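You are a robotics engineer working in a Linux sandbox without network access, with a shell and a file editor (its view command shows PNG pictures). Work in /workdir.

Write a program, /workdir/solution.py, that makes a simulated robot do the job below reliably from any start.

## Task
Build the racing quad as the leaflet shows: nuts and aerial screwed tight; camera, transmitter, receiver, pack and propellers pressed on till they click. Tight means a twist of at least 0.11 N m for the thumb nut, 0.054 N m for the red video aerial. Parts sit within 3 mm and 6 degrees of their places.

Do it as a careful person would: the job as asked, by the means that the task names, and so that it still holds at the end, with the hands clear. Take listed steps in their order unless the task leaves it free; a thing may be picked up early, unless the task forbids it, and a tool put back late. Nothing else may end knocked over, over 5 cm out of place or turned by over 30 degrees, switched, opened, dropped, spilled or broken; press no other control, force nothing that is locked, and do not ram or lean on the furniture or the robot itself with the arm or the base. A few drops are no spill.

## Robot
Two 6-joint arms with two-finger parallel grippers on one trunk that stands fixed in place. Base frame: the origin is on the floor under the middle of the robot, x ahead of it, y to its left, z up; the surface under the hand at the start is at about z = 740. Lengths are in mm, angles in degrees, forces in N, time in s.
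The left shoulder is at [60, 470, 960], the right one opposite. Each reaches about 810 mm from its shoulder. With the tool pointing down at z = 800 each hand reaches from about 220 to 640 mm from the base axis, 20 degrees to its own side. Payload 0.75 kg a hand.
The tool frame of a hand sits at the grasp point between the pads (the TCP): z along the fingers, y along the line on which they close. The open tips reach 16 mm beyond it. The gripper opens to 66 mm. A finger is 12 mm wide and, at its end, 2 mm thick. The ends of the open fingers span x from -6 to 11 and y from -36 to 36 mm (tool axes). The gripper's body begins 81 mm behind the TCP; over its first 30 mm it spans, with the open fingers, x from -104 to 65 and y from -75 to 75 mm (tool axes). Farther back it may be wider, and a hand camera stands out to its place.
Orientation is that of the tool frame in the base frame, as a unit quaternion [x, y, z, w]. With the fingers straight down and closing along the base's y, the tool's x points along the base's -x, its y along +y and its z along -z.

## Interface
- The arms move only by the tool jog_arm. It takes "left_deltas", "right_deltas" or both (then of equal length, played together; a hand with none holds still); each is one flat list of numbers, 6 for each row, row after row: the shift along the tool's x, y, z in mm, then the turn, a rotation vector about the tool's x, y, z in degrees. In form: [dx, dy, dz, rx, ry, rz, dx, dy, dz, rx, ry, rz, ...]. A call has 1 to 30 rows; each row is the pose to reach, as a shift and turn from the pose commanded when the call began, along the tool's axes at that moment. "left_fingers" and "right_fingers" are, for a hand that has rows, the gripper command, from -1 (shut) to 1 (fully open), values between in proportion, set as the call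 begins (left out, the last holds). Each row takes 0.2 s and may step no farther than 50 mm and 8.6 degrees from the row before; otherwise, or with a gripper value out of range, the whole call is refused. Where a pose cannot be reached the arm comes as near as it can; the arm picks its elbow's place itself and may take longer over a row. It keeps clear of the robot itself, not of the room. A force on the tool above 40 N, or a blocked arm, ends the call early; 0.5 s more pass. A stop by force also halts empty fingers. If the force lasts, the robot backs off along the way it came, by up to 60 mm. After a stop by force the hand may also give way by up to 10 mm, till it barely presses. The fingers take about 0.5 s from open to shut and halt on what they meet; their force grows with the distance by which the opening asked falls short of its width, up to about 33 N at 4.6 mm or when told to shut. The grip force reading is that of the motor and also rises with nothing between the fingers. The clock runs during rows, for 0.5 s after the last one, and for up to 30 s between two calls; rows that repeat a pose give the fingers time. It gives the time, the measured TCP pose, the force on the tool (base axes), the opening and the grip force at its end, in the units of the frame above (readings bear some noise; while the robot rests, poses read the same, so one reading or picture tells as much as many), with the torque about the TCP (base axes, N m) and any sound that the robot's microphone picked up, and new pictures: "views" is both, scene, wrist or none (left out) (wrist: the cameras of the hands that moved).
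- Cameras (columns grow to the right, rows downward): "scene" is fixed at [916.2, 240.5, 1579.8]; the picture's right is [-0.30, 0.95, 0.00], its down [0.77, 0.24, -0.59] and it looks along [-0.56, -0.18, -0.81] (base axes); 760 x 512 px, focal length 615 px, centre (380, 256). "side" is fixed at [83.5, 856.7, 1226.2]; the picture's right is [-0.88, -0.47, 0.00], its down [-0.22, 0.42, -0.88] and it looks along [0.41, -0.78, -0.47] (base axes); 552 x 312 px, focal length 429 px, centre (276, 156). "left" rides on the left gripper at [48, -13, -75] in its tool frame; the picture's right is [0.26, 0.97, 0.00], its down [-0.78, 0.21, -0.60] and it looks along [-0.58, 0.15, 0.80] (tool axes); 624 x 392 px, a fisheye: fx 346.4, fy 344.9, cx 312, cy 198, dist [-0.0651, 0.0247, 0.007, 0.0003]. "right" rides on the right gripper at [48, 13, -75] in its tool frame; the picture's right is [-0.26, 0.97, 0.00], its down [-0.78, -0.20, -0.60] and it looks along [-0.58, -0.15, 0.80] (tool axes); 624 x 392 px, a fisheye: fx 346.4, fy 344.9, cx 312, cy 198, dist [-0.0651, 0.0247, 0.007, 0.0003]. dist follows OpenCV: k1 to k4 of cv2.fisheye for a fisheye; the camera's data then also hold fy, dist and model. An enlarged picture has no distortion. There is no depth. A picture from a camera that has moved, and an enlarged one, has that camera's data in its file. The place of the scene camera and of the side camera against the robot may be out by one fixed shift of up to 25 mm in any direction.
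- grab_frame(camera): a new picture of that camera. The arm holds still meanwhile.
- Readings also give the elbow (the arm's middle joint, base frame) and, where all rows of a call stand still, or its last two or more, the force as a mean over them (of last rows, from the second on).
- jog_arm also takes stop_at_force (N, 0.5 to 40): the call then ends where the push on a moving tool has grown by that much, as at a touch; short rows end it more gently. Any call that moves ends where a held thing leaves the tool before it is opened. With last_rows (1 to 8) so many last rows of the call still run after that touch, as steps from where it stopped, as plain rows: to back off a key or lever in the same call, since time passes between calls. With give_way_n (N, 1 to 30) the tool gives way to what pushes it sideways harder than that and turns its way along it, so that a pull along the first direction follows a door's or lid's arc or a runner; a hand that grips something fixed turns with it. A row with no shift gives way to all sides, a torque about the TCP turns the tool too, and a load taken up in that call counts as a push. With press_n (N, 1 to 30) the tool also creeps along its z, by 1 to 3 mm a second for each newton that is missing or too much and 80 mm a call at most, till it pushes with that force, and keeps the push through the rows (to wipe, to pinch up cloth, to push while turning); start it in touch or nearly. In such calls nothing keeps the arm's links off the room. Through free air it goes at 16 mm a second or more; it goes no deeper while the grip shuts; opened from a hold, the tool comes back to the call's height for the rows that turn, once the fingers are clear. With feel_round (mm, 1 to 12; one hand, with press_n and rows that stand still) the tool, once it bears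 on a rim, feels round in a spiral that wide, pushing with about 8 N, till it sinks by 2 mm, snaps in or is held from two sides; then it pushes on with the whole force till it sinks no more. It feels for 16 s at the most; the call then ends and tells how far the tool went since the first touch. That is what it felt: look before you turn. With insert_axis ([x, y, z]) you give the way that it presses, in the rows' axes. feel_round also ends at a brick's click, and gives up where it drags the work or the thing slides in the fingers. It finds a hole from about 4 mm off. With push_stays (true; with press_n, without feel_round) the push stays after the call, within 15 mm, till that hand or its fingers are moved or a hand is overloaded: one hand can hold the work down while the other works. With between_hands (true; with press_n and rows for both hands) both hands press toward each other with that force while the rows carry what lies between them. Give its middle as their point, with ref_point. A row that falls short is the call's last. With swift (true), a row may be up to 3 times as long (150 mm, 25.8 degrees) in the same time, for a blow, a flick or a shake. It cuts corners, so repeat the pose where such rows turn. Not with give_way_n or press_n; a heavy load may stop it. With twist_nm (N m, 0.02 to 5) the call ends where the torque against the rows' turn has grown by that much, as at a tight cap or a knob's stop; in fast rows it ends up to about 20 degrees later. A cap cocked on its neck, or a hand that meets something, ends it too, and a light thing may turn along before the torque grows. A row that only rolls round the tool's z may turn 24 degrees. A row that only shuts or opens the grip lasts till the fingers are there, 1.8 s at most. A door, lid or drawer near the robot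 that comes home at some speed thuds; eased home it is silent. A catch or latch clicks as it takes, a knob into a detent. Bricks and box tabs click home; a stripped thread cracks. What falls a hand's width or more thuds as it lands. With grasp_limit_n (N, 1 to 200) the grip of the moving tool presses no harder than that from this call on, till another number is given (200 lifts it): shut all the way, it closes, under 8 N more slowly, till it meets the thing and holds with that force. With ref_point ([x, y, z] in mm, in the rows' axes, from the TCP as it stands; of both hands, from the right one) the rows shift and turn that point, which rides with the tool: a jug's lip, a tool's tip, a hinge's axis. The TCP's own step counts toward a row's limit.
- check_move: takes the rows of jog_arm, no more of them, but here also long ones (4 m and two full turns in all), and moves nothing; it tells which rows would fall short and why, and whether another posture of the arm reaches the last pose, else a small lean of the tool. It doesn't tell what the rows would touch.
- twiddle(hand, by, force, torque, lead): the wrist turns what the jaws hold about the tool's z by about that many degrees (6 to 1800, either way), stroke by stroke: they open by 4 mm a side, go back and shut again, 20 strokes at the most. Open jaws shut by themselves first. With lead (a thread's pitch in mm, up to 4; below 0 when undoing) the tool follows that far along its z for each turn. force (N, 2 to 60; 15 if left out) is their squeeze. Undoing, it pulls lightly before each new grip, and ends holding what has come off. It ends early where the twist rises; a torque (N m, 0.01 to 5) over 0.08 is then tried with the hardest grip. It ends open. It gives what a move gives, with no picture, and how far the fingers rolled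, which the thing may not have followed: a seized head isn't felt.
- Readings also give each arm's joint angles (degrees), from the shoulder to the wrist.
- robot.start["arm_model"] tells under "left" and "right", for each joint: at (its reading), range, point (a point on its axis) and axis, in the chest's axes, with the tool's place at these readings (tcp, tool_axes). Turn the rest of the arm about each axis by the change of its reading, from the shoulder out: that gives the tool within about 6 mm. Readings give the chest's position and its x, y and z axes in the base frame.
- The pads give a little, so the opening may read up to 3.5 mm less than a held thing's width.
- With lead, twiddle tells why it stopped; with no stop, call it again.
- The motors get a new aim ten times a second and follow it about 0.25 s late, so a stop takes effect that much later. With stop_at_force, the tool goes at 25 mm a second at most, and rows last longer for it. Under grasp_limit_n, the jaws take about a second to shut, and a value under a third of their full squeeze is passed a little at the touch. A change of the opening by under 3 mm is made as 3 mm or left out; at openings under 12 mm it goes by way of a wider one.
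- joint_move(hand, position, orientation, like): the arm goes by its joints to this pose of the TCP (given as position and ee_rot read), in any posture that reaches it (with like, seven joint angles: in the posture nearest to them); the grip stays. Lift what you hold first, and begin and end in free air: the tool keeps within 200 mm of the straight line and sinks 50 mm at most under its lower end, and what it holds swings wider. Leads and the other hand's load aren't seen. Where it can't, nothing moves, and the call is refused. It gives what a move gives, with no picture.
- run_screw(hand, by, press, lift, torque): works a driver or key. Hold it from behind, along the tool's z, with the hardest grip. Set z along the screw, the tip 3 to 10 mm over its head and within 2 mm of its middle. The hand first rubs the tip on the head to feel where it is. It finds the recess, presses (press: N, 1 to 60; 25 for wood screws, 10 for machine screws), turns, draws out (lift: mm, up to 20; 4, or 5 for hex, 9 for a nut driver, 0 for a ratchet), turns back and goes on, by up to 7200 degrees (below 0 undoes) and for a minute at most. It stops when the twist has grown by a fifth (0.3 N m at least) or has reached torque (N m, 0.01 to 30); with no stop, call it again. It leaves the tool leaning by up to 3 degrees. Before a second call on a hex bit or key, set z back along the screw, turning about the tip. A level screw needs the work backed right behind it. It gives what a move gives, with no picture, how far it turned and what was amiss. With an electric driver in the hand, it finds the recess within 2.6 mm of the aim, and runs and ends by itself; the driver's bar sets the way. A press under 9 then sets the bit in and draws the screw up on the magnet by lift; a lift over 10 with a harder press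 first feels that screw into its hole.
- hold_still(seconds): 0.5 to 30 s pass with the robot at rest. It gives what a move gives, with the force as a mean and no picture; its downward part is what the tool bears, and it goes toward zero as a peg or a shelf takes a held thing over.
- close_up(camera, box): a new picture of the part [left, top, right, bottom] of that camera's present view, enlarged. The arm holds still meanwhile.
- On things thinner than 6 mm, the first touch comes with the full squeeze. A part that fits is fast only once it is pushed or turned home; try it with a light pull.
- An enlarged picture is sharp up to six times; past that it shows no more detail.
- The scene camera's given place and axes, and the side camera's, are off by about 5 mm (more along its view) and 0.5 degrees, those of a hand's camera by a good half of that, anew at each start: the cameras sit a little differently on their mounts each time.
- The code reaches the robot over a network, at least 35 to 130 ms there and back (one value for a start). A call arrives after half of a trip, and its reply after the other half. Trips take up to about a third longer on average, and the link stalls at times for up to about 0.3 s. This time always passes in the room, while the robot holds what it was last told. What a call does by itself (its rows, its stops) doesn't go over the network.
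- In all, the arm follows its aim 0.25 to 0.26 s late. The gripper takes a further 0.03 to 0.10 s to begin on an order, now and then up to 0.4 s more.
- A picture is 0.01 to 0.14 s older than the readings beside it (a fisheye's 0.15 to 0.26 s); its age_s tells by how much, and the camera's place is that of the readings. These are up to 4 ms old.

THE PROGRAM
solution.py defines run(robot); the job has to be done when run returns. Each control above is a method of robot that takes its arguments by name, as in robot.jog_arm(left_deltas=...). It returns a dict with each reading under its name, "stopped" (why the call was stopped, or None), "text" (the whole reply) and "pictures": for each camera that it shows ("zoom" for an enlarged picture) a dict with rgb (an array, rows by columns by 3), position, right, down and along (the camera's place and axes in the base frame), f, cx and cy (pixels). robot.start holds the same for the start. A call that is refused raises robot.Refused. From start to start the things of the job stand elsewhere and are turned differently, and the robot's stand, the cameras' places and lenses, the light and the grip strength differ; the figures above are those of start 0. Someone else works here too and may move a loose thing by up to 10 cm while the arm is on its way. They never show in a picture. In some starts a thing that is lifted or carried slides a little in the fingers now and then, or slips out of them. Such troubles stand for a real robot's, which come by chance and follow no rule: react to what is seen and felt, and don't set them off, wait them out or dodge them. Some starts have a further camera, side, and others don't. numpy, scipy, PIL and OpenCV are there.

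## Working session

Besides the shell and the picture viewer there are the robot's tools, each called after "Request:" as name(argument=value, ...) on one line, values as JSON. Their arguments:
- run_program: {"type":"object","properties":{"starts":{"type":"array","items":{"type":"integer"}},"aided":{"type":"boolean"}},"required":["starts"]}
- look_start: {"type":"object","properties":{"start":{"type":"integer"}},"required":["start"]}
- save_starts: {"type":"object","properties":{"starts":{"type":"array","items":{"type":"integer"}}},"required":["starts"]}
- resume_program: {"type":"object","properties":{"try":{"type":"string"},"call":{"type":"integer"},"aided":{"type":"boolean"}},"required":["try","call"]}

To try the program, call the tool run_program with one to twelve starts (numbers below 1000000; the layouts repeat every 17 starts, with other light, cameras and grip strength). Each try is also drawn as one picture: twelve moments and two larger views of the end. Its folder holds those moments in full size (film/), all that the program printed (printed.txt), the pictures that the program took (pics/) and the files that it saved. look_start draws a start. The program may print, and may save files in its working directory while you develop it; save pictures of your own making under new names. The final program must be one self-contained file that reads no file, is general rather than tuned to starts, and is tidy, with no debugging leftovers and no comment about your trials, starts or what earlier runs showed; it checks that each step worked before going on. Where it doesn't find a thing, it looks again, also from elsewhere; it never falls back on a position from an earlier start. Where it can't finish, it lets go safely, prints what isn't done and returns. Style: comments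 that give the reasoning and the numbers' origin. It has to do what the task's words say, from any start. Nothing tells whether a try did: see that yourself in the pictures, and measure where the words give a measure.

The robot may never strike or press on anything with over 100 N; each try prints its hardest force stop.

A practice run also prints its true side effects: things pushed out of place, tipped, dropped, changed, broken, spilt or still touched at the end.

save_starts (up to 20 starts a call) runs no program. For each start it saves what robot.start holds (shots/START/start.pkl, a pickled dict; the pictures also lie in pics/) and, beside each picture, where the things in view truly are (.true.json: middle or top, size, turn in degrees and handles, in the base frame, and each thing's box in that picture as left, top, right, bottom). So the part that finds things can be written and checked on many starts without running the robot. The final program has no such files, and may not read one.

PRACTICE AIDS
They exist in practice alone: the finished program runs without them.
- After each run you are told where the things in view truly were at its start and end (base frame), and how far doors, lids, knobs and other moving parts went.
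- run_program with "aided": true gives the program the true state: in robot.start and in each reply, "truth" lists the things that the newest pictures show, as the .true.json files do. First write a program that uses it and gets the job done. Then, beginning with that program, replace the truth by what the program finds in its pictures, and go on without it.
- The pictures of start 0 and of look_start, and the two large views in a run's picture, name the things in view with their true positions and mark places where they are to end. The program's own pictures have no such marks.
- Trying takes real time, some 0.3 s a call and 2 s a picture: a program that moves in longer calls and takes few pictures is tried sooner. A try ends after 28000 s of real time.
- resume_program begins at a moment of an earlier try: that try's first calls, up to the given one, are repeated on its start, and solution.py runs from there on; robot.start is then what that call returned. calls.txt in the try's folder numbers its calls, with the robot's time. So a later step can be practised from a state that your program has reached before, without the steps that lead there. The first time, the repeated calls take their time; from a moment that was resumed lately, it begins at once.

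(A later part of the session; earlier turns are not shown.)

```bash
cd /workdir && cat src/k_plan.py src/m_handle.py
```

```text
# ============================================================================
# Planning.  A part often cannot go to its seat in one grip: it lies on its
# side, or only the other arm reaches the seat.  So the cheapest chain of grips
# is sought, with the part set down on bare mat in between.
# ============================================================================
Plan = collections.namedtuple("Plan", "cost arm grip start goal direct")
RELAY = 3.0                             # the cost of one more setting down


def awkwardness(arm, tools):
    """A cost for each pose of the tool; infinite where the arm cannot be there, and 40 mm higher."""
    q = arm.calibration.joints(tools, 0)
    room = np.minimum(leeway(q), leeway(arm.calibration.joints(shift(0, 0, 40) @ tools, 0)) + 2)
    lean = np.degrees(np.arccos(np.clip(-tools[..., 2, 2], -1, 1)))
    dip = np.degrees(np.arccos(np.clip(-(tools[..., :3, :3] @ arm.mount[:3, 2])[..., 2], -1, 1)))
    # A nearly straight elbow or wrist moves coarsely, and a camera that looks along the bench sees little.
    cost = (lean / 40) ** 2 + (dip / 70) ** 4 + (np.maximum(36 - q[..., 2] + CRANK, 0) / 12) ** 2 \
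        + (np.maximum(35 - q[..., 4], 0) / 15) ** 2 + (np.maximum(15 - room, 0) / 12) ** 2
    return np.where(room > 4, cost, np.inf)


def grip_costs(arms, kind, poses, relief, slack=3.0, slope=0.45):
    """The cost of each grip (last index) for each arm (middle index) on a part in each of these poses.

    The open fingers need 'slack' mm each, and the line on which they close may rise by 'slope'.
    """
    grips = kind.grips
    costs = np.full((len(poses), len(arms), len(grips.tools)), np.inf)
    down = np.einsum("ki,gij->kgj", poses[:, 2, :3], grips.tools[:, :3, :3])
    usable = (down[..., 2] < -0.6) & (np.abs(down[..., 1]) < slope) & np.isfinite(grips.costs)
    k, g = np.nonzero(usable)
    tools = poses[k] @ grips.tools[g]
    each = np.stack([awkwardness(arm, tools) for arm in arms], 1) + (grips.costs[g] + 5 * down[k, g, 1] ** 2)[:, None]
    reached = np.nonzero(np.isfinite(each).any(1))[0]
    for part in np.array_split(reached, len(reached) // 300 + 1):
        each[part] += relief.crowding(tools[part], grips.widths[g[part]], slack)[:, None]
    costs[k, :, g] = each
    return costs


def free_spots(bench, thing, arms, aside):
    """Poses on bare mat in which to set a part down: for each turn, the best for both arms and for either.

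    A part that is to stay 'aside' keeps out of the square that the finished quad fills.
    """
    kind, poses = thing.kind, []
    free = bench.bare & (bench.heights(bench.known(thing)) <= MAT)
    if aside:
        free[:, np.abs(np.arange(Relief.LOW[1], Relief.HIGH[1]) - bench.middle[1]) < 135] = False
    room = cv2.distanceTransform(cv2.morphologyEx(free.astype(np.uint8), cv2.MORPH_OPEN, np.ones((5, 5), np.uint8)),
                                 cv2.DIST_L2, 3)
    places = np.stack(np.meshgrid(*(m + np.arange(-h, h, 12) for m, h in zip(bench.middle, MAT_HALF)), [MAT]), -1)
    places = places.reshape(-1, 3)
    far = np.array([np.linalg.norm(places - arm.shoulder, axis=1) for arm in arms])
    wishes = [np.maximum(far.max(0), 540)] + [np.abs(d - 480) + 0.3 * far.max(0) for d in far]
    # Set down upright, or lying as it does, or on a flat side.
    rests = [rest for rest in kind.rests if rest[2, 2] > 0.99
             or kind is not AERIAL and np.abs(rest[2, :3]).max() > 0.98 and rest[2, 2] > -0.5]
    lying = kind.grounded(kind.settled(thing.T, 0)[:3, :3])
    rests += [lying] * all(angle(rest[2, :3], lying[2, :3]) > 8 for rest in rests)
    for rest in rests:
        for turn in range(0, 360, 20) if kind.turns or rest[2, 2] < 0.99 else (0,):
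            T = pose(rot(Z, turn)) @ rest
            least = room.take(Relief.cells(places[:, None] + apply(T, kind.shape.edge_points[:60]))).min(1)
            for wish, count in zip(wishes, (3, 1, 1)):
                worth = np.where(least > 9, 3 * np.minimum(least, 35) - wish, -np.inf)
                for _ in range(count):
                    best = worth.argmax()
                    if np.isfinite(worth[best]):
                        poses.append(shift(places[best]) @ T)
                        worth[np.linalg.norm(places - places[best], axis=1) < 90] = -np.inf
    return np.reshape(poses, (-1, 4, 4))


def first_grips(arms, thing, relief):
    """The poses that a lying part may have once the fingers have shut on it, and the grips' costs for each.

    Fingers that close askew turn a loose part into line with them: about the vertical
    if it has the room, and a tall part also about a level axis.
    """
    kind, T = thing.kind, thing.T
    turns = [(Z, a) for a in ((0,) if kind in (NUT, AERIAL, PURPLE, GREEN) else (0, -14, 14, -28, 28))]
    tips = [(X, 0)] + [(axis, a) for axis in T[:3, :3].T if abs(axis[2]) < 0.5 for a in (-20, 20)] * (kind is PACK)
    centre, points = apply(T, kind.balance), kind.shape.edge_points[:300]
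    least = min(relief.over(apply(T, points), 2), 0) - 1
    turns = [turn for turn in turns if relief.over(apply(about(centre, rot(*turn)) @ T, points), 2) > least]
    starts = np.array([about(centre, rot(*turn) @ rot(*tip)) @ T for turn in turns for tip in tips])
    extras = np.array([(turn[1] ** 2 + tip[1] ** 2) / 100 for turn in turns for tip in tips])
    return starts, grip_costs(arms, kind, starts, relief) + extras[:, None, None]


def plan(bench, arms, thing, seat=None, without=()):
    """The first leg of the cheapest way to a seat, or with none to a place aside.

    If there is no other way, the fingertips may just touch down as they take the part.
    """
    heights = bench.heights(bench.known(thing, *without))
    relief = Relief(heights)
    return first_leg(bench, arms, thing, seat, relief, relief) \
        or first_leg(bench, arms, thing, seat, relief, Relief(heights - 2))


def first_leg(bench, arms, thing, seat, relief, around):
    kind, grips = thing.kind, thing.kind.grips
    starts, firsts = first_grips(arms, thing, around)
    first = firsts.min(0)
    for tool in thing.failed:
        first += 2.5 * (np.abs(grips.tools[:, :3, :3] - tool[:3, :3]).max((1, 2)) < 0.25)
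    aside = seat is None
    goals = free_spots(bench, thing, arms, True) if aside else seat.goals()
    last = grip_costs(arms, kind, goals, relief, 3.0 if aside else 0.5)
    if not np.isfinite(first).any() or not np.isfinite(last).any():
        return None
    # The grip at the seat counts most, since that is where precision is needed.
    last *= 1 if aside else 1.5
    ahead = last.min(0)
    if (first + ahead).min() < first.min() + ahead.min() + RELAY:
        spots = np.zeros((0, 4, 4))
    else:
        spots = free_spots(bench, thing, arms, False)
    take = grip_costs(arms, kind, spots, relief)
    # Let go up to 20 degrees short of lying flat, a part drops the rest of the way.
    shorts = [(grips.rolled(k), 0.5 * k * k) for k in ((-2, -1, 0, 1, 2) if kind is not AERIAL else (0,))]
    leave = np.min([take[..., index] + cost for index, cost in shorts], 0)
    via = np.full((len(spots) + 1, *ahead.shape), np.inf)
    for _ in range(3):
        via[:-1] = leave + RELAY + (take + np.minimum(ahead, via.min(0))).min((1, 2))[:, None, None]
    total = first + np.minimum(ahead, via.min(0))
    if not np.isfinite(total).any():
        return None
    a, g = np.unravel_index(total.argmin(), total.shape)
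    start = starts[firsts[:, a, g].argmin()]
    if ahead[a, g] <= via[:, a, g].min():
        return Plan(total[a, g], arms[a], g, start, goals[last[:, a, g].argmin()], True)
    k = via[:, a, g].argmin()
    index = min(shorts, key=lambda short: take[k, a, short[0][g]] + short[1])[0]
    return Plan(total[a, g], arms[a], g, start, spots[k] @ grips.tools[index[g]] @ inv(grips.tools[g]), False)


def tumble(bench, arms, thing):
    """A leg for a part that no chain of grips sets upright: let go as nearly upright as can be, it falls the rest."""
    kind, relief = thing.kind, bench.relief(thing)
    first = grip_costs(arms, kind, thing.T[None], relief)[0]
    spots = free_spots(bench, thing, arms, False)
    spots = spots[spots[:, 2, 2] > 0.99][::4]
    for tilt in range(20, int(angle(thing.T[2, :3], Z)) - 30, 10) if len(spots) else ():
        tilted = [kind.grounded(rot(axis, tilt)) for axis in (X, Y, -X, -Y)]
        poses = (spots[:, None] @ inv(kind.rests[0]) @ tilted).reshape(-1, 4, 4)
        total = first + grip_costs(arms, kind, shift(0, 0, 2) @ poses, relief, 3.0, 0.8)
        if np.isfinite(total).any():
            k, a, g = np.unravel_index(total.argmin(), total.shape)
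            return Plan(total[k, a, g], arms[a], g, thing.T, poses[k], False)
    return None


# ============================================================================
# Taking parts up, setting them down and putting them on their seats.
# ============================================================================
class Seat:
    """Where a part goes on its host, and how it is fixed there: 'lay', 'click' or 'screw'.

    The host is the part on another seat.  The part first meets its pins or guides 'entry' mm above its
    place, and merely laid on them it 'rests' so high.  'keys' are the points of its foot that have to meet them,
    and farther off than its 'play' it has missed them.
    """

    def __init__(self, kind, under, at, way, entry, rests=0.0, keys=((0, 0, 0),), play=3.0):
        self.name, self.kind, self.under, self.at = kind.name, kind, under, at
        self.way, self.entry, self.rests, self.keys = way, entry, rests, np.array(keys, float)
        self.play, self.part, self.done = play, None, False
        self.left = None                # on a thread, the degrees still to turn

    @property
    def host(self):
        return self.under.part

    def goals(self):
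        """Every pose in which the part is right; one that is free to turn comes in steps of 20 degrees."""
        turns = 18 if self.kind in (PURPLE, GREEN, NUT, AERIAL) else self.kind.turns
        ways = pose(spin(2, np.arange(turns) * 360 / turns))
        if self.kind is NUT:
            ways = np.concatenate([ways, ways @ NUT.likes[1]])
        return self.host.T @ self.at @ ways

    def nearest(self, T):
        return min(self.goals(), key=lambda goal: turn_of(inv(goal) @ T))

    def misses(self, T, goal):
        """How far each key is from its place, in the host's axes; a round part's turn does not count."""
        return (apply(T, self.keys) - apply(goal, self.keys)) @ self.host.T[:3, :3]

    def holds(self, T):
        """Whether a part in this pose is on its pins or in its guides, with a margin to the task's 3 mm and 6 degrees."""
        goal = self.nearest(T)
        misses = self.misses(T, goal)
        misses[:, 2] -= np.clip(misses[:, 2], 0, self.rests)
        # Nothing but its thread can keep a nut or the aerial upright so near its place.
        misses[:, :2] /= 2 if self.way == "screw" else 1
        return np.abs(misses).max() < 1.8 and angle(T[:3, 2], goal[:3, 2]) < (4 if self.way == "lay" else 8)


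class Hands(Lookout):
    """The skills of the hands."""

    def weigh(self, arm, picture, doubt=1.0):
        """Measure how the held part sits in the hand.  False if the picture does not show it there."""
        thing, tool = arm.held, picture.camera @ inv(arm.mount)
        others = nearby(thing.shape, tool @ arm.in_hand, self.bench.others(thing))

        def fitted(in_hand, scale):
            T = tool @ in_hand
            # The pads fix it across the fingers; along them it may slide, and it may turn between them.
            covariance = np.linalg.inv(belief(np.array([1, 2, 1]) * scale, np.array([0.8, 0.3, 0.8]) * scale, tool[:3, :3]))
            prior = np.linalg.inv(widened(covariance, apply(T, thing.shape.centre) - apply(tool, PAD)))
            return fit(thing.shape, T, [picture], prior, min(2.5 * scale, 6), others, 900)

        found = fitted(arm.in_hand, doubt)
        if found.quality < max(0.5, arm.weighed - 0.2):
            # It may have swung round between the pads, or slid along them; but that has to explain much more.
            swings = [about(PAD, rot(Y, turn)) for turn in range(-48, 49, 8)]
            slides = [shift(x, 0, z) for x in (-6, 0, 6) for z in (-5, 0, 5)]
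            start, least, length = arm.in_hand, found.quality + 0.12, 0.6 * found.length
            for moves in (swings, slides, swings[4:9]):
                best = max((fitted(move @ start, 2.5) for move in moves), key=lambda one: one.quality * (one.length > length))
                start = inv(tool) @ best.T
                if best.quality > least and best.length > length:
                    found, least = best, best.quality
                if found.quality > 0.65:
                    break
        arm.weighed = found.quality
        if found.quality > 0.3:
            arm.in_hand = inv(tool) @ found.T
        note(what='weigh', q=found.quality, n=picture.n, T=found.T, kind=thing.kind.name, in_hand=arm.in_hand)
        return found.quality > 0.3

    def snap_held(self, arm, seat=None, doubt=1.0, free=True):
        """A picture of the held part, and of its seat if it is near."""
        T, shape = arm.tool @ arm.in_hand, arm.held.shape
        middle = apply(T, shape.centre if seat is None else (shape.centre + seat.keys[0]) / 2)
        picture = self.snap(arm, middle, max(shape.radius + 15, 60), seat and seat.host, free)
        return arm.holding and self.weigh(arm, picture, doubt)

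    def release(self, arm):
        """Open, no wider than there is room, and go straight up; a finger that is under the part is drawn out."""
        thing, tool = arm.held, arm.tool
        thing.T = tool @ arm.in_hand
        arm.let_go(self.bench.relief(thing).opening(tool, max(arm.held_width, arm.width), 1.5))
        arm.held = None
        arm.rise(40, Z if abs(tool[2, 1]) < 0.3 else -tool[:3, 2])

    def pick(self, thing, plan):
        """Take a part up.  False if it has moved, or the fingers did not get it."""
        arm, grips = plan.arm, thing.kind.grips
        width, grip = grips.widths[plan.grip], grips.tools[plan.grip]
        tool = plan.start @ grip
        # More room is needed round a part that lies askew, and by fingers that slope but come straight down.
        depth = apply(thing.T, thing.shape.vertices)[:, 2].max() - apply(tool, PAD)[2] + 4
        more = 0.6 * turn_of(inv(thing.T) @ plan.start) + 2 * depth * abs(tool[2, 1])
        opening = self.bench.relief(thing).opening(tool, width + more, 3)
        if not self.travel(arm, arm.above(tool, PAD), opening):
            return False
        seen = self.snap(arm, thing.centre, max(thing.shape.radius + 15, 60), thing).host
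        note(what='hover', q=seen.quality, off=gap(seen.T, thing.T))
        if seen.quality < 0.3:
            return False
        if not arm.settle(tool, PAD, 1.0, 3):
            thing.failed.append(grip)
            arm.rise(40)
            return False
        high = apply(arm.tool, PAD)[2] - apply(tool, PAD)[2]
        if high > 1.2:
            arm.creep(-high * Z)
        arm.held, arm.held_width, arm.weighed = thing, width, 0.0
        arm.in_hand = inv(arm.tool) @ plan.start
        arm.in_hand[1, 3] = inv(grip)[1, 3]
        arm.fingers(0)
        note(what='grip', width=arm.width, expected=width, high=apply(arm.tool, PAD)[2] - apply(tool, PAD)[2])
        if 3 <= arm.width - width < 8:
            # A part that lies askew may come into line only once it is off the ground.
            arm.rise(12)
            if not arm.holding:
                arm.rise(-12)
        if not arm.holding:
            thing.failed.append(grip)
            arm.let_go(opening)
            arm.held = None
            arm.rise(40)
            return False
        self.bench.vacate(thing)
        arm.rise(35)
        self.snap_held(arm, doubt=2)
        return True

    def set_down(self, arm, tool):
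        """Stand the held part on the mat, with the tool turned and placed about like this."""
        thing = arm.held
        for last in (False, True):
            T = shift(0, 0, MAT + 0.2 - apply(tool @ arm.in_hand, thing.shape.vertices)[:, 2].min()) @ tool
            T = shift(0, 0, max(0.3 - self.bench.relief(thing).finger_room(T[None], np.array([arm.width]))[0][0], 0)) @ T
            if last:
                arm.settle(T, PAD, 1.2, 1)
            elif not self.travel(arm, arm.above(T, PAD)) or not self.snap_held(arm):
                return False
        self.release(arm)
        thing.T = thing.kind.settled(thing.T, MAT)
        return True

    def aim(self, arm, seat, hover, careful):
        """Bring the held part just over its pins; if careful, checking by pictures till it is right to half a mm."""
        for k in range(4):
            if not arm.settle(hover @ inv(arm.in_hand), apply(arm.in_hand, seat.keys[0]), *((0.5, 6) if careful else (0.8, 2))):
                return False
            if not careful:
                break
            if not self.snap_held(arm, seat, 0.6):
                return False
            misses = seat.misses(arm.tool @ arm.in_hand, hover)
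            note(what='aim', misses=misses, tries=k)
            if np.linalg.norm(misses[:, :2], axis=1).max() < 0.6 + 0.15 * k:
                break
        return True

    def height(self, arm, seat, goal):
        """How far the held part's highest key is above its place."""
        return seat.misses(arm.tool @ arm.in_hand, goal)[:, 2].max()

    def fits(self, arm, goal):
        """Whether the hand can bring the part there, as it now sits between the fingers."""
        tool = goal[None] @ inv(arm.in_hand)
        room = self.bench.relief(arm.held).finger_room(tool, np.array([arm.held_width]))[0][0]
        return leeway(arm.joints(tool[0])) > 1 and room > -1

    def engage(self, arm, seat, goal):
        """Get the held part onto its pins.  After a miss it tries again, a little to one side."""
        up, key = seat.host.T[:3, 2], apply(arm.in_hand, seat.keys[0])
        low = max(seat.entry - 6, seat.rests)
        enough, hover = 0.55 * seat.entry + 0.45 * low, shift((seat.entry + 3) * up) @ goal
        if not (self.fits(arm, goal) and self.travel(arm, arm.above(hover @ inv(arm.in_hand), key))
                and self.snap_held(arm, seat)):
            return False
        for attempt in range(12):
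            offset = rot(Z, 137 * attempt) @ X * 0.33 * np.sqrt(max(attempt - 1, 0))
            if not self.aim(arm, seat, shift(offset) @ hover, attempt % 4 == 0):
                return False
            clicks = arm.clicks
            for _ in range(2):
                arm.creep(-up * (self.height(arm, seat, goal) - low + 1.5 * (low == seat.rests)))
                # On top of the pins it would push with 8 N or so; with less, the joints may merely have stuck.
                if self.height(arm, seat, goal) < enough - 0.5 or arm.force[2] > 5:
                    break
            if not self.snap_held(arm, seat, 1.5, False):
                return False
            misses = seat.misses(arm.tool @ arm.in_hand, goal)
            note(what='engage', misses=misses, force=arm.force)
            if misses[:, 2].max() < enough and norm(misses[0, :2]) < seat.play or arm.clicks != clicks:
                return True
            arm.rise(12)
        return False

    def press(self, arm, point):
        """Push straight down at a point of the tool, harder and harder, till something clicks.

        Push fits need up to 30 N.  The joints' friction takes a few more, and so does a part that sinks.
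        """
        rest, last, clicks = arm.aim.copy(), 0.0, arm.clicks
        for force in (8, 15, 21, 27, 32, 37, 42):
            arm.send([rest + arm.flex(-f * Z, point) for f in (*np.linspace(last, force, 5)[1:], force, force)])
            last = force
            note(what='press', force=force, read=arm.force, heard=arm.reply.get('heard'), at=apply(arm.tool, point))
            if arm.clicks > clicks or arm.reply["stopped"] or arm.force[2] > 32:
                break
        if not arm.reply["stopped"]:
            arm.send([rest + arm.flex(-f * Z, point) for f in np.linspace(last, 0, 4)[1:]])

    def mount(self, arm, seat, goal):
        """Put the held part on its seat and let go.  False if it is still in the hand, or was lost."""
        clicks = arm.clicks
        for _ in range(2):
            if not self.engage(arm, seat, goal):
                return False
            if seat.way == "click" and arm.clicks <= clicks:
                self.press(arm, PAD)
            if seat.way != "click" or arm.clicks > clicks or not arm.holding:
                break
            # It may have caught on a guide; then it is lifted off and put on anew.
            if self.snap_held(arm, seat, 1.5, False) and self.height(arm, seat, goal) < 2.5:
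                break
        for push in (0.5, 2, 4) if seat.way == "lay" else ():
            arm.creep(-seat.host.T[:3, 2] * (self.height(arm, seat, goal) + push), 2.5)
            self.snap_held(arm, seat, 1.5, False)
            note(what='down', misses=seat.misses(arm.tool @ arm.in_hand, goal), force=arm.force)
            if self.height(arm, seat, goal) < 1.2:
                break
        self.release(arm)
        return True

    def sight(self, seat):
        """Measure a seat's host afresh: the base plate has play in its jig, and each part on its pins."""
        host = seat.host
        pictures = self.look(apply(host.T, seat.at[:3, 3]), 75, 2, 170)
        others = nearby(host.shape, host.T, self.bench.others(host))
        found = fit(host.shape, host.T, pictures, belief((0.7, 0.7, 2), 1), 3, others, 900)
        if found.quality < 0.5:
            wider = fit(host.shape, host.T, pictures, belief((2, 2, 5), 4), 9, others, 900)
            found = wider if wider.quality > found.quality + 0.08 else found
        note(what='sight', q=found.quality, off=gap(found.T, host.T))
        if found.quality > 0.4:
            self.bench.move(host, found.T)
        return found.quality > 0.4

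    def check(self, thing, seat):
        """Look at a part that was put on its seat.  True if it sits there."""
        host, radius = seat.host, max(thing.shape.radius + 20, 70)
        goal = seat.nearest(thing.T)
        pictures = self.look(thing.centre, radius, 2, max(165, 2.2 * radius), host=host)
        others = nearby(thing.shape, goal, self.bench.others(thing))
        starts = (goal, thing.T) + (shift(0, 0, seat.rests) @ goal,) * (seat.way == "screw")
        found = max((fit(thing.shape, T, pictures, belief(3, 2), 3, others, 900) for T in starts),
                    key=lambda one: one.quality)
        note(what='check', q=found.quality, misses=seat.misses(found.T, goal), turn=turn_of(inv(goal) @ found.T), tilt=angle(found.T[:3, 2], goal[:3, 2]))
        on_host = inv(host.T) @ found.T
        seen = [picture.host.T for picture in pictures if picture.host.edges > 0.45]
        if seen:
            self.bench.move(host, between(seen[0], seen[-1], 0.5))
        thing.T = host.T @ on_host
        return found.quality > 0.35 and seat.holds(thing.T)
```

```bash
cd /workdir && cat dev/t_dry.py && cat exp/e21.py && cat dev/logwrap.py && cat build.py; ls -la /tmp/d*.txt; ps aux | grep python | head
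```

```text
"""whole build on an ideal robot with stubbed vision"""
exec(open('/workdir/dev/t_fix.py').read().split("if __name__=='__main__':\n  for lay")[0])
import types,traceback
Arm.SAG=Arm.LOADED=Arm.FRICTION=np.zeros(6)
def dry(lay):
    b,r=builder(lay);NOTES.clear();st=dict(snap=0)
    class H: quality=.9;edges=.9
    def snap(arm,target=None,radius=70,host=None,free=True):
        r.n+=1;h=H();h.T=host.T if host else EYE;return types.SimpleNamespace(host=h,camera=arm.tool@arm.mount)
    b.snap=snap;b.weigh=lambda *a:True
    b.inspect=lambda th,arm=None:(b.look(th.centre,60,2,165),True)[1]
    b.sight=lambda s:True;b.check=lambda th,s:(b.look(th.centre,60,2,165),s.holds(th.T))[1]
    press=b.press
    def pr(arm,p): press(arm,p);arm.snaps+=1;arm.send([arm.aim])
    b.press=pr;jog=r.jog_arm
    def j(**k):
        for a in b.arms:
            if a.side+'_deltas' in k:
                r.w=a.held_width-1 if k.get(a.side+'_fingers',0)==-1 or (a.side+'_fingers' not in k and a.width<a.held_width) else 0
        o=jog(**k)
        s=next((s for s in b.to_do if s.left is not None and not s.done),None)
        for a in b.arms: o[a.side+'_torque']=-chain(a.q)[0][:3,2]*(.3 if s and s.left<-30 else 0)
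        return o
    r.jog_arm=j;b.begin=lambda:True;t=time.time()
    miss=[t_ for t_ in b.bench.things if t_.T is None]
    def search(th): th.T=th.kind.settled(th.last if th.last[2,3]>0 else free_spots(b.bench,Thing(th.kind,EYE),b.arms,True)[0],MAT);return True
    b.search=search
    b.build();b.leave()
    legs=[n for n in NOTES if n['what']=='leg']
    print(lay,'undone',[s.name for s in b.to_do if not s.done],'calls',r.n,'t',round(r.t),'legs',len(legs),'cpu',round(time.time()-t),'hard',[(n['kind'][:5],int(n['cost'])) for n in legs if n['cost']>11],[n.get('trace',n.get('kind')) for n in NOTES if n['what'] in('error','noplan')][:3],flush=True)
for lay in map(int,sys.argv[1:]): dry(lay)
TODO={13:[6,15,'test',8,14],12:[6,8,15,'test',13],9:[6,8,14,15,'test'],16:[6,15,'test',8,14],15:[8,12,11,9],5:[8,11,9,10],7:[8,9,12,10],2:[8,14,11,9],3:list(range(9)),6:[4,5,6,7,8,13,14,9],1:[0,1,2,3,16,17,4,5]}
CAP[0]=790
def latch_test(b,seat):
    thing=seat.part
    if not thing: return
    centre=apply(seat.host.T,seat.at[:3,3])+63*Z
    arm,tool,_=b.stroke(thing,centre,45);pad=apply(inv(tool),centre)
    def look(w): note(what='lt',step=w,snaps=arm.snaps,pops=arm.pops);arm.zoom(centre-50*Z,110)
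    b.travel(arm,arm.above(tool,pad),30);b.snap(arm,centre-40*Z,90,seat.host);arm.settle(tool,pad,.7,3);look('open')
    arm.fingers(0);look('shut')
    arm.rise(5);look('up5');arm.rise(-5);look('down')
    b.press(arm,pad);look('pressed')
    arm.rise(5);look('up5');arm.rise(-5);look('down')
    b.press(arm,pad);look('pressed')
    arm.rise(5,Y);look('side');arm.rise(-5,Y);look('back')
    b.press(arm,pad);look('pressed')
    arm.let_go(30);arm.rise(35);look('end')
def run(robot):
    lay=layout(robot);print('layout',lay)
    b=Builder(robot);TAG[0]='begin'
    if not b.begin(): return print('no begin')
    seats=b.seats();checkpoint((b,seats),'begin');TAG[0]='clear'
    if 0 in TODO[lay]: b.clear_site(seats[:4])
    for i in TODO[lay]:
        if i=='test':
            TAG[0]='test';latch_test(b,seats[15]);continue
        s=seats[i]
        if s.host is None: continue
        TAG[0]=s.name
        try: ok=b.fill(s)
        except Exception:
            print(_tb.format_exc());ok=False;b.free_hands()
        print(s.name[:9],'OK' if ok else 'FAILED',s.done,robot.n);checkpoint((b,seats),s.name)
    b.leave()
import pickle as _pickle, time as _time, traceback as _tb
LOG=[];_R=[None]
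def _f(v):
    return np.round(v,2).tolist() if isinstance(v,(np.ndarray,float,np.floating)) else v
def note(**k):
    LOG.append(dict(k='note',call=_R[0].n,tag=TAG[0],**k))
CAP=[1e9]
class _Cap(BaseException): pass
class _Robot:
    def __init__(s,r): s._r=r;s.start=r.start;s.Refused=r.Refused;s.n=0
    def __getattr__(s,name):
        f=getattr(s._r,name)
        def g(**kw):
            if s.n>=CAP[0]: raise _Cap()
            s.n+=1;r=f(**kw)
            e={k:v for k,v in r.items() if k!='pictures' and 'chest' not in k}
            LOG.append(dict(k='call',n=s.n,name=name,kw=kw,r=e))
            if r.get('stopped'): print(f'[{s.n}] STOPPED',r['stopped'][:90])
            for l in r['text'].split('\n'):
                if not l.startswith(('left','right','chest','time')) and name!='close_up' and not r.get('stopped'): print(f'[{s.n}]',l.replace('heard: ','')[:100],end=' ')
            return r
        return g
_zoom,_send=Arm.zoom,Arm.send
def _z(s,*a,**k):
    p=_zoom(s,*a,**k);p.n=s.robot.n;LOG.append(dict(k='pic',n=p.n,side=s.side,q=s.q,width=s.width,pic=p,tag=TAG[0],mount=s.mount));_old.append(LOG[-1])
    while len(_old)>24: _freeze(_old.pop(0))
    return p
def _freeze(l):
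    p=l.pop('pic');l.update(camera=p.camera,f=p.f,cx=p.middle[0],cy=p.middle[1],grey=p.grey,blockers=[b[1] for b in p.blockers])
    if hasattr(p,'host'): l['host']=(p.host.T,p.host.edges,p.host.quality)
def _s(s,aims,**k):
    q0=s.q;r=_send(s,aims,**k);LOG.append(dict(k='send',n=s.robot.n,side=s.side,q0=q0,q=s.q,aim=np.array(aims[-1]),way=s.way.copy(),tool=s.tool,force=s.force,width=s.width,tag=TAG[0],t=s.reply['time_s'],by=_tb.extract_stack(limit=2)[0].name));return r
Arm.zoom,Arm.send=_z,_s
TAG=[''];_old=[]
import fcntl as _fc,ctypes as _ct,os as _os,random as _rd
_trim=_ct.CDLL(None).malloc_trim;_trim(0);_fa=find_all
def find_all(*a):
    try: f=open(f'/tmp/lock{_rd.randrange(3)}','a')
    except OSError: return _fa(*a)
    with f:
        _fc.flock(f,_fc.LOCK_EX);r=_fa(*a);_trim(0);return r
_G={k:v for k,v in globals().items() if isinstance(v,Kind)};_G.update({k+'.shape':v.shape for k,v in _G.items()})
class _P(_pickle.Pickler):
    def persistent_id(s,o):
        if o is _R[0]: return 'robot'
        return next((k for k,v in _G.items() if v is o),None) if isinstance(o,(Kind,Shape)) else None
    def reducer_override(s,o):
        if isinstance(o,type) and globals().get(o.__name__) is o and o.__name__ in _MINE: return eval,(f'__import__("builtins")._CLS["{o.__name__}"]',)
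        return NotImplemented
class _U(_pickle.Unpickler):
    def persistent_load(s,k): return _R[0] if k=='robot' else _G[k]
_MINE={k:v for k,v in globals().items() if isinstance(v,type) and v.__module__==Arm.__module__}
import builtins as _b,gzip as _gz;_b._CLS=_MINE
def checkpoint(state,name):
    with _gz.open(f'ckpt_{_R[0].n}.pkl','wb',1) as f: _P(f).dump(state)
    _trim(0);B=state[0].bench;note(what='state',name=name,things=[(t.kind.name,t.T,bool(t.seat)) for t in [B.base]+B.things])
    _pickle.dump([l for l in LOG if 'pic' not in l],open('log.pkl','wb'))
def restore(path):
    _R[0].n=int(path.split('_')[-1][:-4]);return _U(_gz.open(path)).load()
np.set_printoptions(precision=2,suppress=True,linewidth=200)
def logged(run):
    def r(robot):
        _R[0]=_Robot(robot)
        try: run(_R[0])
        except _Cap: print('cap')
        except Exception: print(_tb.format_exc())
        finally:
            for l in _old: _freeze(l)
            _pickle.dump(LOG,open('log.pkl','wb'));print('cpu',round(_time.process_time()),'MB',__import__('resource').getrusage(0).ru_maxrss//1000)
    return r
"""build.py [experiment file]: solution.py = src/*.py (+ the experiment, with logging)"""
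import glob,sys
s=''.join(open(f).read() for f in sorted(glob.glob('/workdir/src/*.py')))
if len(sys.argv)>1: s+='\n'+open('/workdir/dev/logwrap.py').read()+'\n'+open(sys.argv[1]).read()+'\n'+'run=logged(run)\n'
else: s=s.rstrip()+'\n'
open('/workdir/solution.py','w').write(s);compile(s,'solution.py','exec')
-rw-r--r-- 1 agent agent 1019 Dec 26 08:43 /tmp/d1.txt
-rw-r--r-- 1 agent agent  693 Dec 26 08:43 /tmp/d2.txt
agent     7890  0.0  0.0   4320  2608 ?        S    08:44   0:00 grep python
```

```bash
cd /workdir && cat src/g_arm.py src/j_bench.py
```

```text
# ============================================================================
# Moving an arm and looking with its camera.
# ============================================================================
OPEN = 66.0


class Arm:
    """One arm.  Paths are lists of joint readings; poses are true poses of the tool."""

    # Every joint comes to its last stop the same way round, so friction leaves it
    # short by a like amount each time.  The run-up lifts the tool some 30 mm.
    RUN_UP = np.array([-0.7, -2.5, -1.3, 1.5, 3.0, 1.5])
    STIFFNESS = np.array([330, 330, 330, 150, 150, 150])    # N m a radian, from pressing on the bench
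    RUN_IN = (1, 1, 0.7, 0.5, 0.35, 0.22, 0.12, 0.06, 0.02, 0, 0)
    # A joint comes to rest off its aim: it sags by so many degrees for each N m of weight, and friction
    # holds it back, the shoulder's more with its load.  Both are fitted to the readings after free moves.
    SAG, LOADED = np.array([0, 0.17, 0.11, 0.4, 0.2, 0]), np.array([0, 0.07, 0, 0, 0, 0])
    FRICTION, SCATTER = np.array([0.16, 0.27, 0.28, 0.17, 0.18, 0.15]), np.array([0.08, 0.2, 0.3, 0.17, 0.25, 0.2])

    def __init__(self, robot, side):
        self.robot, self.side = robot, side
        self.sign = 1 if side == "left" else -1
        start = robot.start
        self.shoulder = np.add(start["arm_model"][side]["point"][1], start["chest position"])
        self.snaps, self.pops = 0, 0    # clips heard to take, and to let go
        self.read(start)
        self.friction = self.FRICTION.copy()
        self.lose_aim()
        self.lens = {k: v for k, v in start["pictures"][side].items() if k != "rgb"}
        axes = Rotation.from_matrix(np.array([self.lens[k] for k in ("right", "down", "along")]).T)
        mount = inv(chain(self.q)[0]) @ pose(axes.as_matrix(), self.lens["position"] - self.shoulder)
        self.calibration = Calibration(self.shoulder, mount)
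        self.patch, self.patched_at = np.zeros(6), EYE
        self.grey = None
        self.held, self.held_width, self.in_hand, self.weighed = None, 0.0, EYE, 0.0

    def read(self, reply):
        """The tool's pose is read more finely than the joints, so it sharpens their angles."""
        side = self.side
        q = np.delete(reply[side + "_joint angles"], 2) * np.where([1, 0, 0, 1, 0, 1], -self.sign, 1)
        read = pose(Rotation.from_quat(reply[side + "_ee_rot"]).as_matrix(),
                    reply[side + "_position"] - self.shoulder)
        J, trust = jacobian(q), belief(0.04, 0.06)
        self.q = q + np.linalg.solve(J.T @ trust @ J + np.eye(6) / 0.03 ** 2,
                                     J.T @ trust @ gap(read, chain(q)[0]))
        self.reply, self.width = reply, reply[side + "_grip_width"]
        self.squeeze = reply[side + "_grip_force"]
        self.force = np.array(reply.get(side + "_mean force", reply[side + "_ft_force"]), float)
        # Only the last joint is nearly free of friction, so only the torque about its axis is of use.
        # It counts against a clockwise turn.
        self.twist = -float(read[:3, 2] @ reply[side + "_torque"])
        self.listen(reply)

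    def listen(self, reply):
        heard = str(reply.get("heard"))
        self.snaps += heard.count("snap") + heard.count("click")
        self.pops += heard.count("pop")

    @property
    def clicks(self):
        return self.snaps - self.pops

    @property
    def holding(self):
        """The pads give, so the opening reads up to 3.5 mm less than the part is wide."""
        return -4.6 < self.width - self.held_width < 3

    # --------------------------------------------------------------- the aim
    # Rows are steps from the pose commanded, which no reading tells.  So it is estimated, along with
    # the joints' friction, from where the arm comes to rest (a Kalman filter).
    def lose_aim(self):
        """At the start and after a stop, it is only known that the arm hangs below its aim."""
        self.way = np.zeros(6)
        self.aim = self.q - self.lag_at(self.q)
        self.unsure = np.diag(np.r_[np.radians([0.4] * 3), [2] * 3, [0.1] * 6] ** 2)

    def lag_at(self, q):
        """How far the joints rest from their aims, having come the way that they last moved."""
        load = weights_on(q)
        return self.SAG * load - self.way * (self.friction + self.LOADED * np.abs(load))

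    def learn(self, roughness):
        """Mend the aim by the reading after a move through free air; a wild reading counts for less."""
        slopes = np.c_[np.linalg.inv(jacobian(self.aim, 300 * X)), -np.diag(self.way)]
        self.unsure[:6, :6] += np.diag(np.r_[np.radians([0.015] * 3), [0.15] * 3] ** 2)
        miss = self.q - self.aim - self.lag_at(self.q)
        spread, noise = slopes @ self.unsure @ slopes.T, np.diag((roughness * self.SCATTER) ** 2)
        noise *= max(miss @ np.linalg.solve(spread + noise, miss) / 9, 1)
        gain = self.unsure @ slopes.T @ np.linalg.inv(spread + noise)
        self.aim = self.aim + slopes[:, :6] @ gain[:6] @ miss
        self.friction += gain[6:] @ miss
        self.unsure -= gain @ slopes @ self.unsure

    # ------------------------------------------------------------ true poses
    @property
    def mount(self):
        return self.calibration.mount

    def _patch(self, T):
        """The newest fix mends the calibration, the less the farther from where it was made."""
        way = gap(T, self.patched_at)
        share = np.exp(-(norm(way[3:]) / 150) ** 2 - (norm(way[:3]) / 0.6) ** 2)
        centre = self.patched_at[:3, 3]
        return shift(share * self.patch[3:]) @ about(centre, exp_rot(share * self.patch[:3]))

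    def tool_at(self, q):
        T = self.calibration.tool(q)
        return self._patch(T) @ T

    @property
    def tool(self):
        return self.tool_at(self.q)

    def joints(self, T, near=None):
        """The readings for a pose, or for an array of poses near one."""
        return self.calibration.joints(inv(self._patch(T if near is None else near)) @ T)

    def truly(self, camera):
        """Take this as where the camera truly is now."""
        self.patched_at = self.calibration.tool(self.q)
        self.patch = gap(camera @ inv(self.mount), self.patched_at)

    # ---------------------------------------------------------------- moving
    def send(self, aims, **options):
        """Play these joint aims as rows.  False if the robot stopped on the way."""
        if not np.isfinite(aims).all():
            return False
        rows, last = [], self.aim
        for aim in aims:
            step = gap(*chain(np.array([aim, last]))[0])
            count = int(max(norm(step[3:]) / 44, np.degrees(norm(step[:3])) / 7.5, np.abs(aim - last).max() / 12)) + 1
            rows += [last + (aim - last) * (k + 1) / count for k in range(count)]
            last = aim
        for part in np.array_split(np.array(rows), -(-len(rows) // 30)):
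            steps = inv(chain(self.aim)[0]) @ chain(part)[0]
            deltas = np.c_[steps[:, :3, 3], np.degrees(log_rot(steps[:, :3, :3]))]
            self.read(self.robot.jog_arm(**{self.side + "_deltas": deltas.ravel().tolist()}, **options))
            self.aim = part[-1]
            if self.reply["stopped"]:
                self.lose_aim()
                return False
        return True

    def follow(self, path, pace=38.0, rest=2, **options):
        """Go along a path at up to 'pace' mm a row, easing in and out; what is out of reach is left off.

        Where a joint turns round, its aim first jumps across the band in which it sticks.
        """
        path = np.array([self.q, *(q for q in path if leeway(q) > -3)])
        if len(path) == 1:
            return False
        steps = np.diff(path, axis=0)
        middles = np.einsum("nij,nj->ni", jacobian(path[:-1] + steps / 2), steps)
        lengths = np.maximum(np.linalg.norm(middles[:, 3:], axis=1),
                             np.maximum(300 * np.linalg.norm(middles[:, :3], axis=1), 3 * np.abs(steps).max(1)))
        marks = np.r_[0, np.cumsum(lengths + 1e-6)]
        aims, gone, speed, last = [], 0.0, 0.0, self.q
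        lag = self.q - self.aim
        while gone < marks[-1]:
            speed = min(pace, 1.6 * speed + 0.2 * pace, 0.55 * (marks[-1] - gone) + 0.8)
            gone = min(gone + speed, marks[-1])
            q = np.array([np.interp(gone, marks, column) for column in path.T])
            ahead = np.array([np.interp(gone + 4, marks, column) for column in path.T]) - last
            moving = np.abs(ahead) > 0.12
            turned = moving & (np.sign(ahead) != self.way)
            self.way = np.where(moving, np.sign(ahead), self.way)
            lag = np.where(turned | moving & (gone > 25), self.lag_at(q), lag)
            aims.append(q - lag)
            last = q
        went = self.send(aims + aims[-1:] * rest, **options)
        if went and marks[-1] > 60:
            self.learn(2)
        return went

    def line(self, T):
        """The path that takes the tool straight to a pose."""
        here = self.tool
        step = gap(T, here)
        count = int(max(norm(step[3:]) / 12, np.degrees(norm(step[:3])) / 5)) + 1
        return [self.joints(between(here, T, (k + 1) / count)) for k in range(count)]

    def run_up(self, q, point):
        """A step of all the joints, each well beyond its friction, that lifts a point of the tool straight up."""
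        J = jacobian(q, apply(chain(q)[0], point))[3:5]
        free, tries = [0, 3, 4], []
        for signs in itertools.product((1, -1), repeat=3):
            step = self.RUN_UP.copy()
            step[free] *= signs
            A = J[:, free] * np.abs(step[free])
            change = -A.T @ np.linalg.solve(A @ A.T + 0.3 * np.eye(2), J @ step)
            step[free] += change * np.abs(step[free])
            small = np.maximum(0.7 - np.abs(step / self.RUN_UP), 0).sum()
            tries.append((0.3 * norm(change) + norm(J @ step) + 8 * small - 0.1 * sum(signs), step))
        return min(tries, key=lambda one: one[0])[1]

    def above(self, T, point):
        """The joint angles from which the run to this pose begins."""
        goal = self.joints(T)
        return goal + self.run_up(goal, point) if leeway(goal) > 0 else goal

    def settle(self, T, point, within=0.5, tries=6):
        """Bring a point of the tool to its place, with run-ups till it is near enough.

        Its height scatters by 1.4 mm, so one that twice ends 3 mm high has met something.
        """
        goal = self.joints(T)
        if leeway(goal) < 0:
            return False
        step, high = self.run_up(goal, point), 0
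        for k in range(tries + 1):
            if (self.q - goal)[1] > 0.6 * step[1] and not self.follow([goal + step], 16, 0):
                return False
            self.way = -np.sign(step)
            if not self.send([goal - self.lag_at(goal) + share * step for share in self.RUN_IN]):
                return False
            miss = apply(self.tool, point) - apply(T, point)
            high = high + 1 if miss[2] > 3 else 0
            if not high:
                self.learn(1)
            if high > 1 or not high and (k + 1 >= tries or norm(miss[:2]) < within * (1 + 0.2 * k) and miss[2] > -2):
                break
        return not high

    def creep(self, step, pace=2.0, **options):
        """Shift the aim without regard to where the arm is, so that no joint is kicked."""
        here, count = self.tool, int(norm(step) / pace) + 2
        start = self.joints(here)
        return self.send([self.aim + self.joints(shift(step * min(k + 1, count) / count) @ here) - start
                          for k in range(count + 1)], **options)

    def flex(self, force, point, q=None):
        """How far the aims must lead the joints for a point of the tool to push with this force."""
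        q = self.q if q is None else q
        torques = np.degrees(jacobian(q, apply(chain(q)[0], point))[3:].T @ force) / 1000
        return np.degrees(torques / self.STIFFNESS)

    def swing(self, path, point, push=0.0, mend=0.0):
        """Go evenly along a path, a row for each pose, pushing down on the way; 'mend' is added by and by.

        A joint that is held by friction alone slowly creeps, so one that is to stand still is eased.
        """
        if not push:
            self.way = self.way * (np.ptp(path, axis=0) > 0.3)
        aims = []
        for k, (last, q) in enumerate(zip(path, path[1:])):
            self.way = np.where(np.abs(q - last) > 0.05, np.sign(q - last), self.way)
            slack = q - self.lag_at(q) + mend * (k + 1) / (len(path) - 1)
            aims.append(slack + self.flex(-push * Z, point, q))
        return self.send(aims + [slack])

    def rise(self, height, way=Z):
        """Go straight up, or another way, gently at first."""
        return self.follow(self.line(shift(height * way) @ self.tool), 12)

    def fingers(self, width, **options):
        command = float(np.clip(2 * width / OPEN - 1, -1, 1))
        return self.send([self.aim] * 3, **{self.side + "_fingers": command}, **options)

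    def let_go(self, opening, **options):
        """Open till the fingers bear on nothing: wider if they still pinch, less wide if they are hemmed in."""
        for _ in range(3):
            self.fingers(opening, **options)
            if self.squeeze < 2:
                break
            opening = self.width + (4 if self.width > opening else -2)

    # --------------------------------------------------------------- looking
    def zoom(self, target=None, radius=60.0):
        """An enlarged picture of a ball round the target, or of the whole middle of the view."""
        camera, lens = self.tool @ self.mount, self.lens
        size, centre, half = np.array([624, 392]), np.array([312, 196]), 196
        if target is not None:
            local = apply(inv(camera), target)
            off = np.arctan2(norm(local[:2]), local[2])
            centre = (lens["cx"], lens["cy"]) + lens["f"] * off * (1 + lens["dist"][0] * off ** 2) * unit(local[:2])
            half = int(np.clip(lens["f"] * np.arctan2(radius, norm(local)), 55, 196))
        corner = np.clip(centre - half, 0, size - 2 * half).astype(int)
        box = np.r_[corner, corner + 2 * half].tolist()
        reply = self.robot.close_up(camera=self.side, box=box)
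        self.listen(reply)
        picture = Picture(reply["pictures"]["zoom"], camera, self.grey)
        self.grey = picture.grey
        picture.q, picture.width = self.q, self.width
        picture.blockers = [(FINGERS[side], inv(self.mount) @ shift(0, side * self.width / 2, 0), 1.0) for side in (-1, 1)]
        return picture


# ============================================================================
# What lies on the bench, and how much room it leaves a hand.
# ============================================================================
MAT_HALF = np.array([150.0, 390.0])     # the jig is in the middle of the mat
LEAFLET = 172.0                         # this far behind the jig's middle it rises, leaning away at 45 degrees


class Thing:
    """A part: its pose (None while it is not known) and, once it is mounted, its seat."""

    def __init__(self, kind, T=None):
        self.kind, self.shape, self.T, self.seat = kind, kind.shape, T, None
        self.last = shift(0, 0, -999)   # where it was when it went missing
        self.fresh = True               # it still lies where it was first seen
        self.failed = []                # grips that did not work

    @property
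    def centre(self):
        return apply(self.T, self.shape.centre)


def skin(solids, step):
    """Points about a step apart all over the sides of four-sided solids."""
    points = []
    for solid in solids:
        for face in solid.faces:
            a, b, c, d = solid.vertices[list(face)]
            u, v = (np.linspace(0, 1, int(max(norm(p), norm(q)) / step) + 2)[:, None]
                    for p, q in ((b - a, c - d), (d - a, c - b)))
            points.append(((1 - v[:, None]) * (a + u * (b - a)) + v[:, None] * (d + u * (c - d))).reshape(-1, 3))
    return np.unique(np.concatenate(points).round(1), axis=0)


FINGER_SKIN = np.r_[skin(FINGERS[1].solids[:1], 5.5), skin(FINGERS[1].solids[1:], 11)]
BODY_SKIN = skin([Solid("black", rect(*box[:4]), *box[4:]) for box in BODY_BOXES], 22)
SLACK = 5.0                             # each open finger stands this far off the part


class Relief:
    """The height of everything, on a 1 mm grid, with its outlines grown by several margins."""

    LOW, HIGH = np.array([0, -660]), np.array([900, 660])
    MARGINS = (2, 4, 7, 16)

    def __init__(self, heights):
        self.maps = {}
        for k in range(1, self.MARGINS[-1] + 1):
            heights = cv2.dilate(heights, cv2.getStructuringElement(cv2.MORPH_CROSS if k % 2 else cv2.MORPH_RECT, (3, 3)))
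            if k in self.MARGINS:
                self.maps[k] = heights

    @classmethod
    def cells(cls, points):
        size = cls.HIGH - cls.LOW
        x, y = (np.clip(points[..., k] + (0.5 - cls.LOW[k]), 0, size[k] - 1).astype(np.int32) for k in (0, 1))
        return x * size[1] + y

    def over(self, points, margin):
        """The least height of each set of points over the relief."""
        return (points[..., 2] - self.maps[margin].take(self.cells(points))).min(-1)

    def finger_room(self, tools, openings, margins=(2,)):
        """The least height of the fingers over the relief, for each pose and each margin."""
        local = FINGER_SKIN + np.minimum(openings, OPEN)[:, None, None] / 2 * Y
        local = np.concatenate([local, local * (1, -1, 1)], 1).astype(np.float32)
        points = local @ np.swapaxes(tools[:, :3, :3], 1, 2).astype(np.float32) + tools[:, None, :3, 3].astype(np.float32)
        cells = self.cells(points)
        return [(points[..., 2] - self.maps[margin].take(cells)).min(-1) for margin in margins]

    def crowding(self, tools, widths, least):
        """A cost for each pose of a hand round so wide a part; infinite without room for the least slack."""
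        cost = np.full(len(tools), np.inf)
        body = apply(tools.astype(np.float32), BODY_SKIN)
        free = np.nonzero(self.over(body, 7) > 3)[0]
        tight = self.finger_room(tools[free], widths[free] + 2 * least)[0]
        free, tight = free[tight > 0.8], tight[tight > 0.8]
        wide = np.array(self.finger_room(tools[free], widths[free] + 2 * SLACK, self.MARGINS[:3]))
        cost[free] = 0.6 * np.maximum(2 - tight, 0) + (1.5, 1, 0.4) @ (wide < 0.5) \
            + 0.1 * np.clip(12 - self.over(body[free], 16), 0, 12)
        return cost

    def opening(self, tool, width, least):
        """How wide to open round a part: by the full slack if there is room."""
        openings = np.minimum(width + 2 * np.linspace(SLACK, least, 4), OPEN)
        clear = self.finger_room(np.array([tool] * 4), openings)[0] > 0.5
        return float(openings[clear.argmax() if clear.any() else -1])

    def passes(self, tools, width, load=None):
        """For each pose, whether a hand and the points that it carries are well clear of everything."""
        fingers = FINGER_SKIN + width / 2 * Y
        points = np.r_[BODY_SKIN, fingers, fingers * (1, -1, 1), np.zeros((0, 3)) if load is None else load]
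        return self.over(apply(tools, points), 16) > 14


class Bench:
    """The base plate in its jig, the parts, and the fixed things around them."""

    def __init__(self, middle, base=None):
        self.base = Thing(BASE, base)
        self.things = [Thing(kind) for kind in KIT]
        self.middle = np.array(middle)
        places = np.dstack(np.meshgrid(*map(np.arange, Relief.LOW, Relief.HIGH), indexing="ij"))
        x, y = np.moveaxis(places, -1, 0)
        self.ground = np.where(self.on_mat(places), MAT, TABLE).astype(np.float32)
        behind = (x > self.middle[0] + LEAFLET) & (np.abs(y - self.middle[1]) < 220)
        self.ground[behind] += x[behind] - self.middle[0] - LEAFLET + 5
        # The robot's own platform, and the column of each arm.
        self.ground[x < 165] = 865
        self.ground[np.hypot(x - 60, np.abs(y) - 470) < 105] = 1000
        self.bare = self.on_mat(places)
        self.strange = np.zeros_like(self.bare)

    def on_mat(self, points):
        return (np.abs(points[..., :2] - self.middle) < MAT_HALF).all(-1)

    @property
    def box(self):
        """Where parts may lie: from the table's near edge to the leaflet, and 80 mm past the mat's ends."""
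        return self.middle - (215, MAT_HALF[1] + 80), self.middle + (LEAFLET, MAT_HALF[1] + 80)

    def known(self, *but):
        return [thing for thing in [self.base] + self.things if thing.T is not None and thing not in but]

    def loose(self):
        return [thing for thing in self.things if thing.T is not None and not thing.seat]

    def lose(self, thing):
        thing.last, thing.T, thing.seat, thing.fresh = thing.T, None, None, False

    def move(self, thing, T):
        """Give a thing a new pose, and take along what is mounted on it."""
        for other in self.things:
            if other.seat and other.seat.host is thing:
                self.move(other, T @ inv(thing.T) @ other.T)
        thing.T = T

    def others(self, *but):
        return [(thing.shape, thing.T) for thing in self.known(*but)]

    def heights(self, things):
        heights = np.where(self.strange, np.maximum(self.ground, MAT + 12), self.ground)
        for thing in things:
            points = apply(thing.T, np.r_[thing.shape.face_points, thing.shape.edge_points])
            np.maximum.at(heights.reshape(-1), Relief.cells(points), points[:, 2])
        return heights

    def footprint(self, things):
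        """How far these things stand out from the ground."""
        return Relief(self.heights(things) - self.heights([]))

    def relief(self, *but):
        return Relief(self.heights(self.known(*but)))

    def rested(self, kind, T, within):
        """The pose laid flat on the mat or the table, if no corner has to move more than so much for it."""
        corners = apply(T, kind.shape.vertices)
        flat = kind.settled(T, MAT if self.on_mat(apply(T, kind.balance)) else TABLE)
        return flat if np.linalg.norm(apply(flat, kind.shape.vertices) - corners, axis=1).max() < within else T

    def vacate(self, thing):
        """A part has left its place: the mat is bare there, unless the part stood on a rest or a pin."""
        under = self.footprint([thing])
        if thing.kind is AERIAL and thing.fresh or thing.T[2, 2] > 0.998 and thing.T[2, 3] > MAT + 5 and thing.fresh:
            self.ground[under.maps[2] > 0] = thing.T[2, 3] + (0 if thing.kind in (MOTOR_ARM, TOP) else 10)
        else:
            self.bare |= (under.maps[16] > 0) & (self.ground == MAT)
        thing.fresh = False

    def note_clutter(self, pictures):
        """Whatever is seen on the mat and is no part is a rest or a pin, up to 12 mm high."""
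        volume = Volume(pictures, *self.box, self.on_mat, self.others(), MAT + 12)
        back = np.c_[np.eye(2)[::-1], Relief.LOW - volume.low[:2]] / volume.STEP[0]
        bare, seen, wood = (cv2.warpAffine(
            volume.level(z, channel)[1], back, self.ground.shape[::-1], flags=cv2.INTER_LINEAR | cv2.WARP_INVERSE_MAP)
            for z, channel in ((MAT, -2), (MAT, -1), (MAT + 7, HUES.index("wood"))))
        inner = cv2.erode(self.bare.astype(np.uint8), np.ones((17, 17), np.uint8)) > 0
        parts = self.footprint(self.known())
        self.ground[inner & (wood > 0.5) & (parts.maps[2] == 0)] = MAT + 8
        self.strange = inner & (seen > 0.6) & (bare < 0.55 * seen) & (parts.maps[16] == 0)
        self.bare &= bare > 0.45

    def explain(self, thing):
        """A part that is found late may be what was taken for clutter."""
        self.strange &= self.footprint([thing]).maps[16] == 0
```

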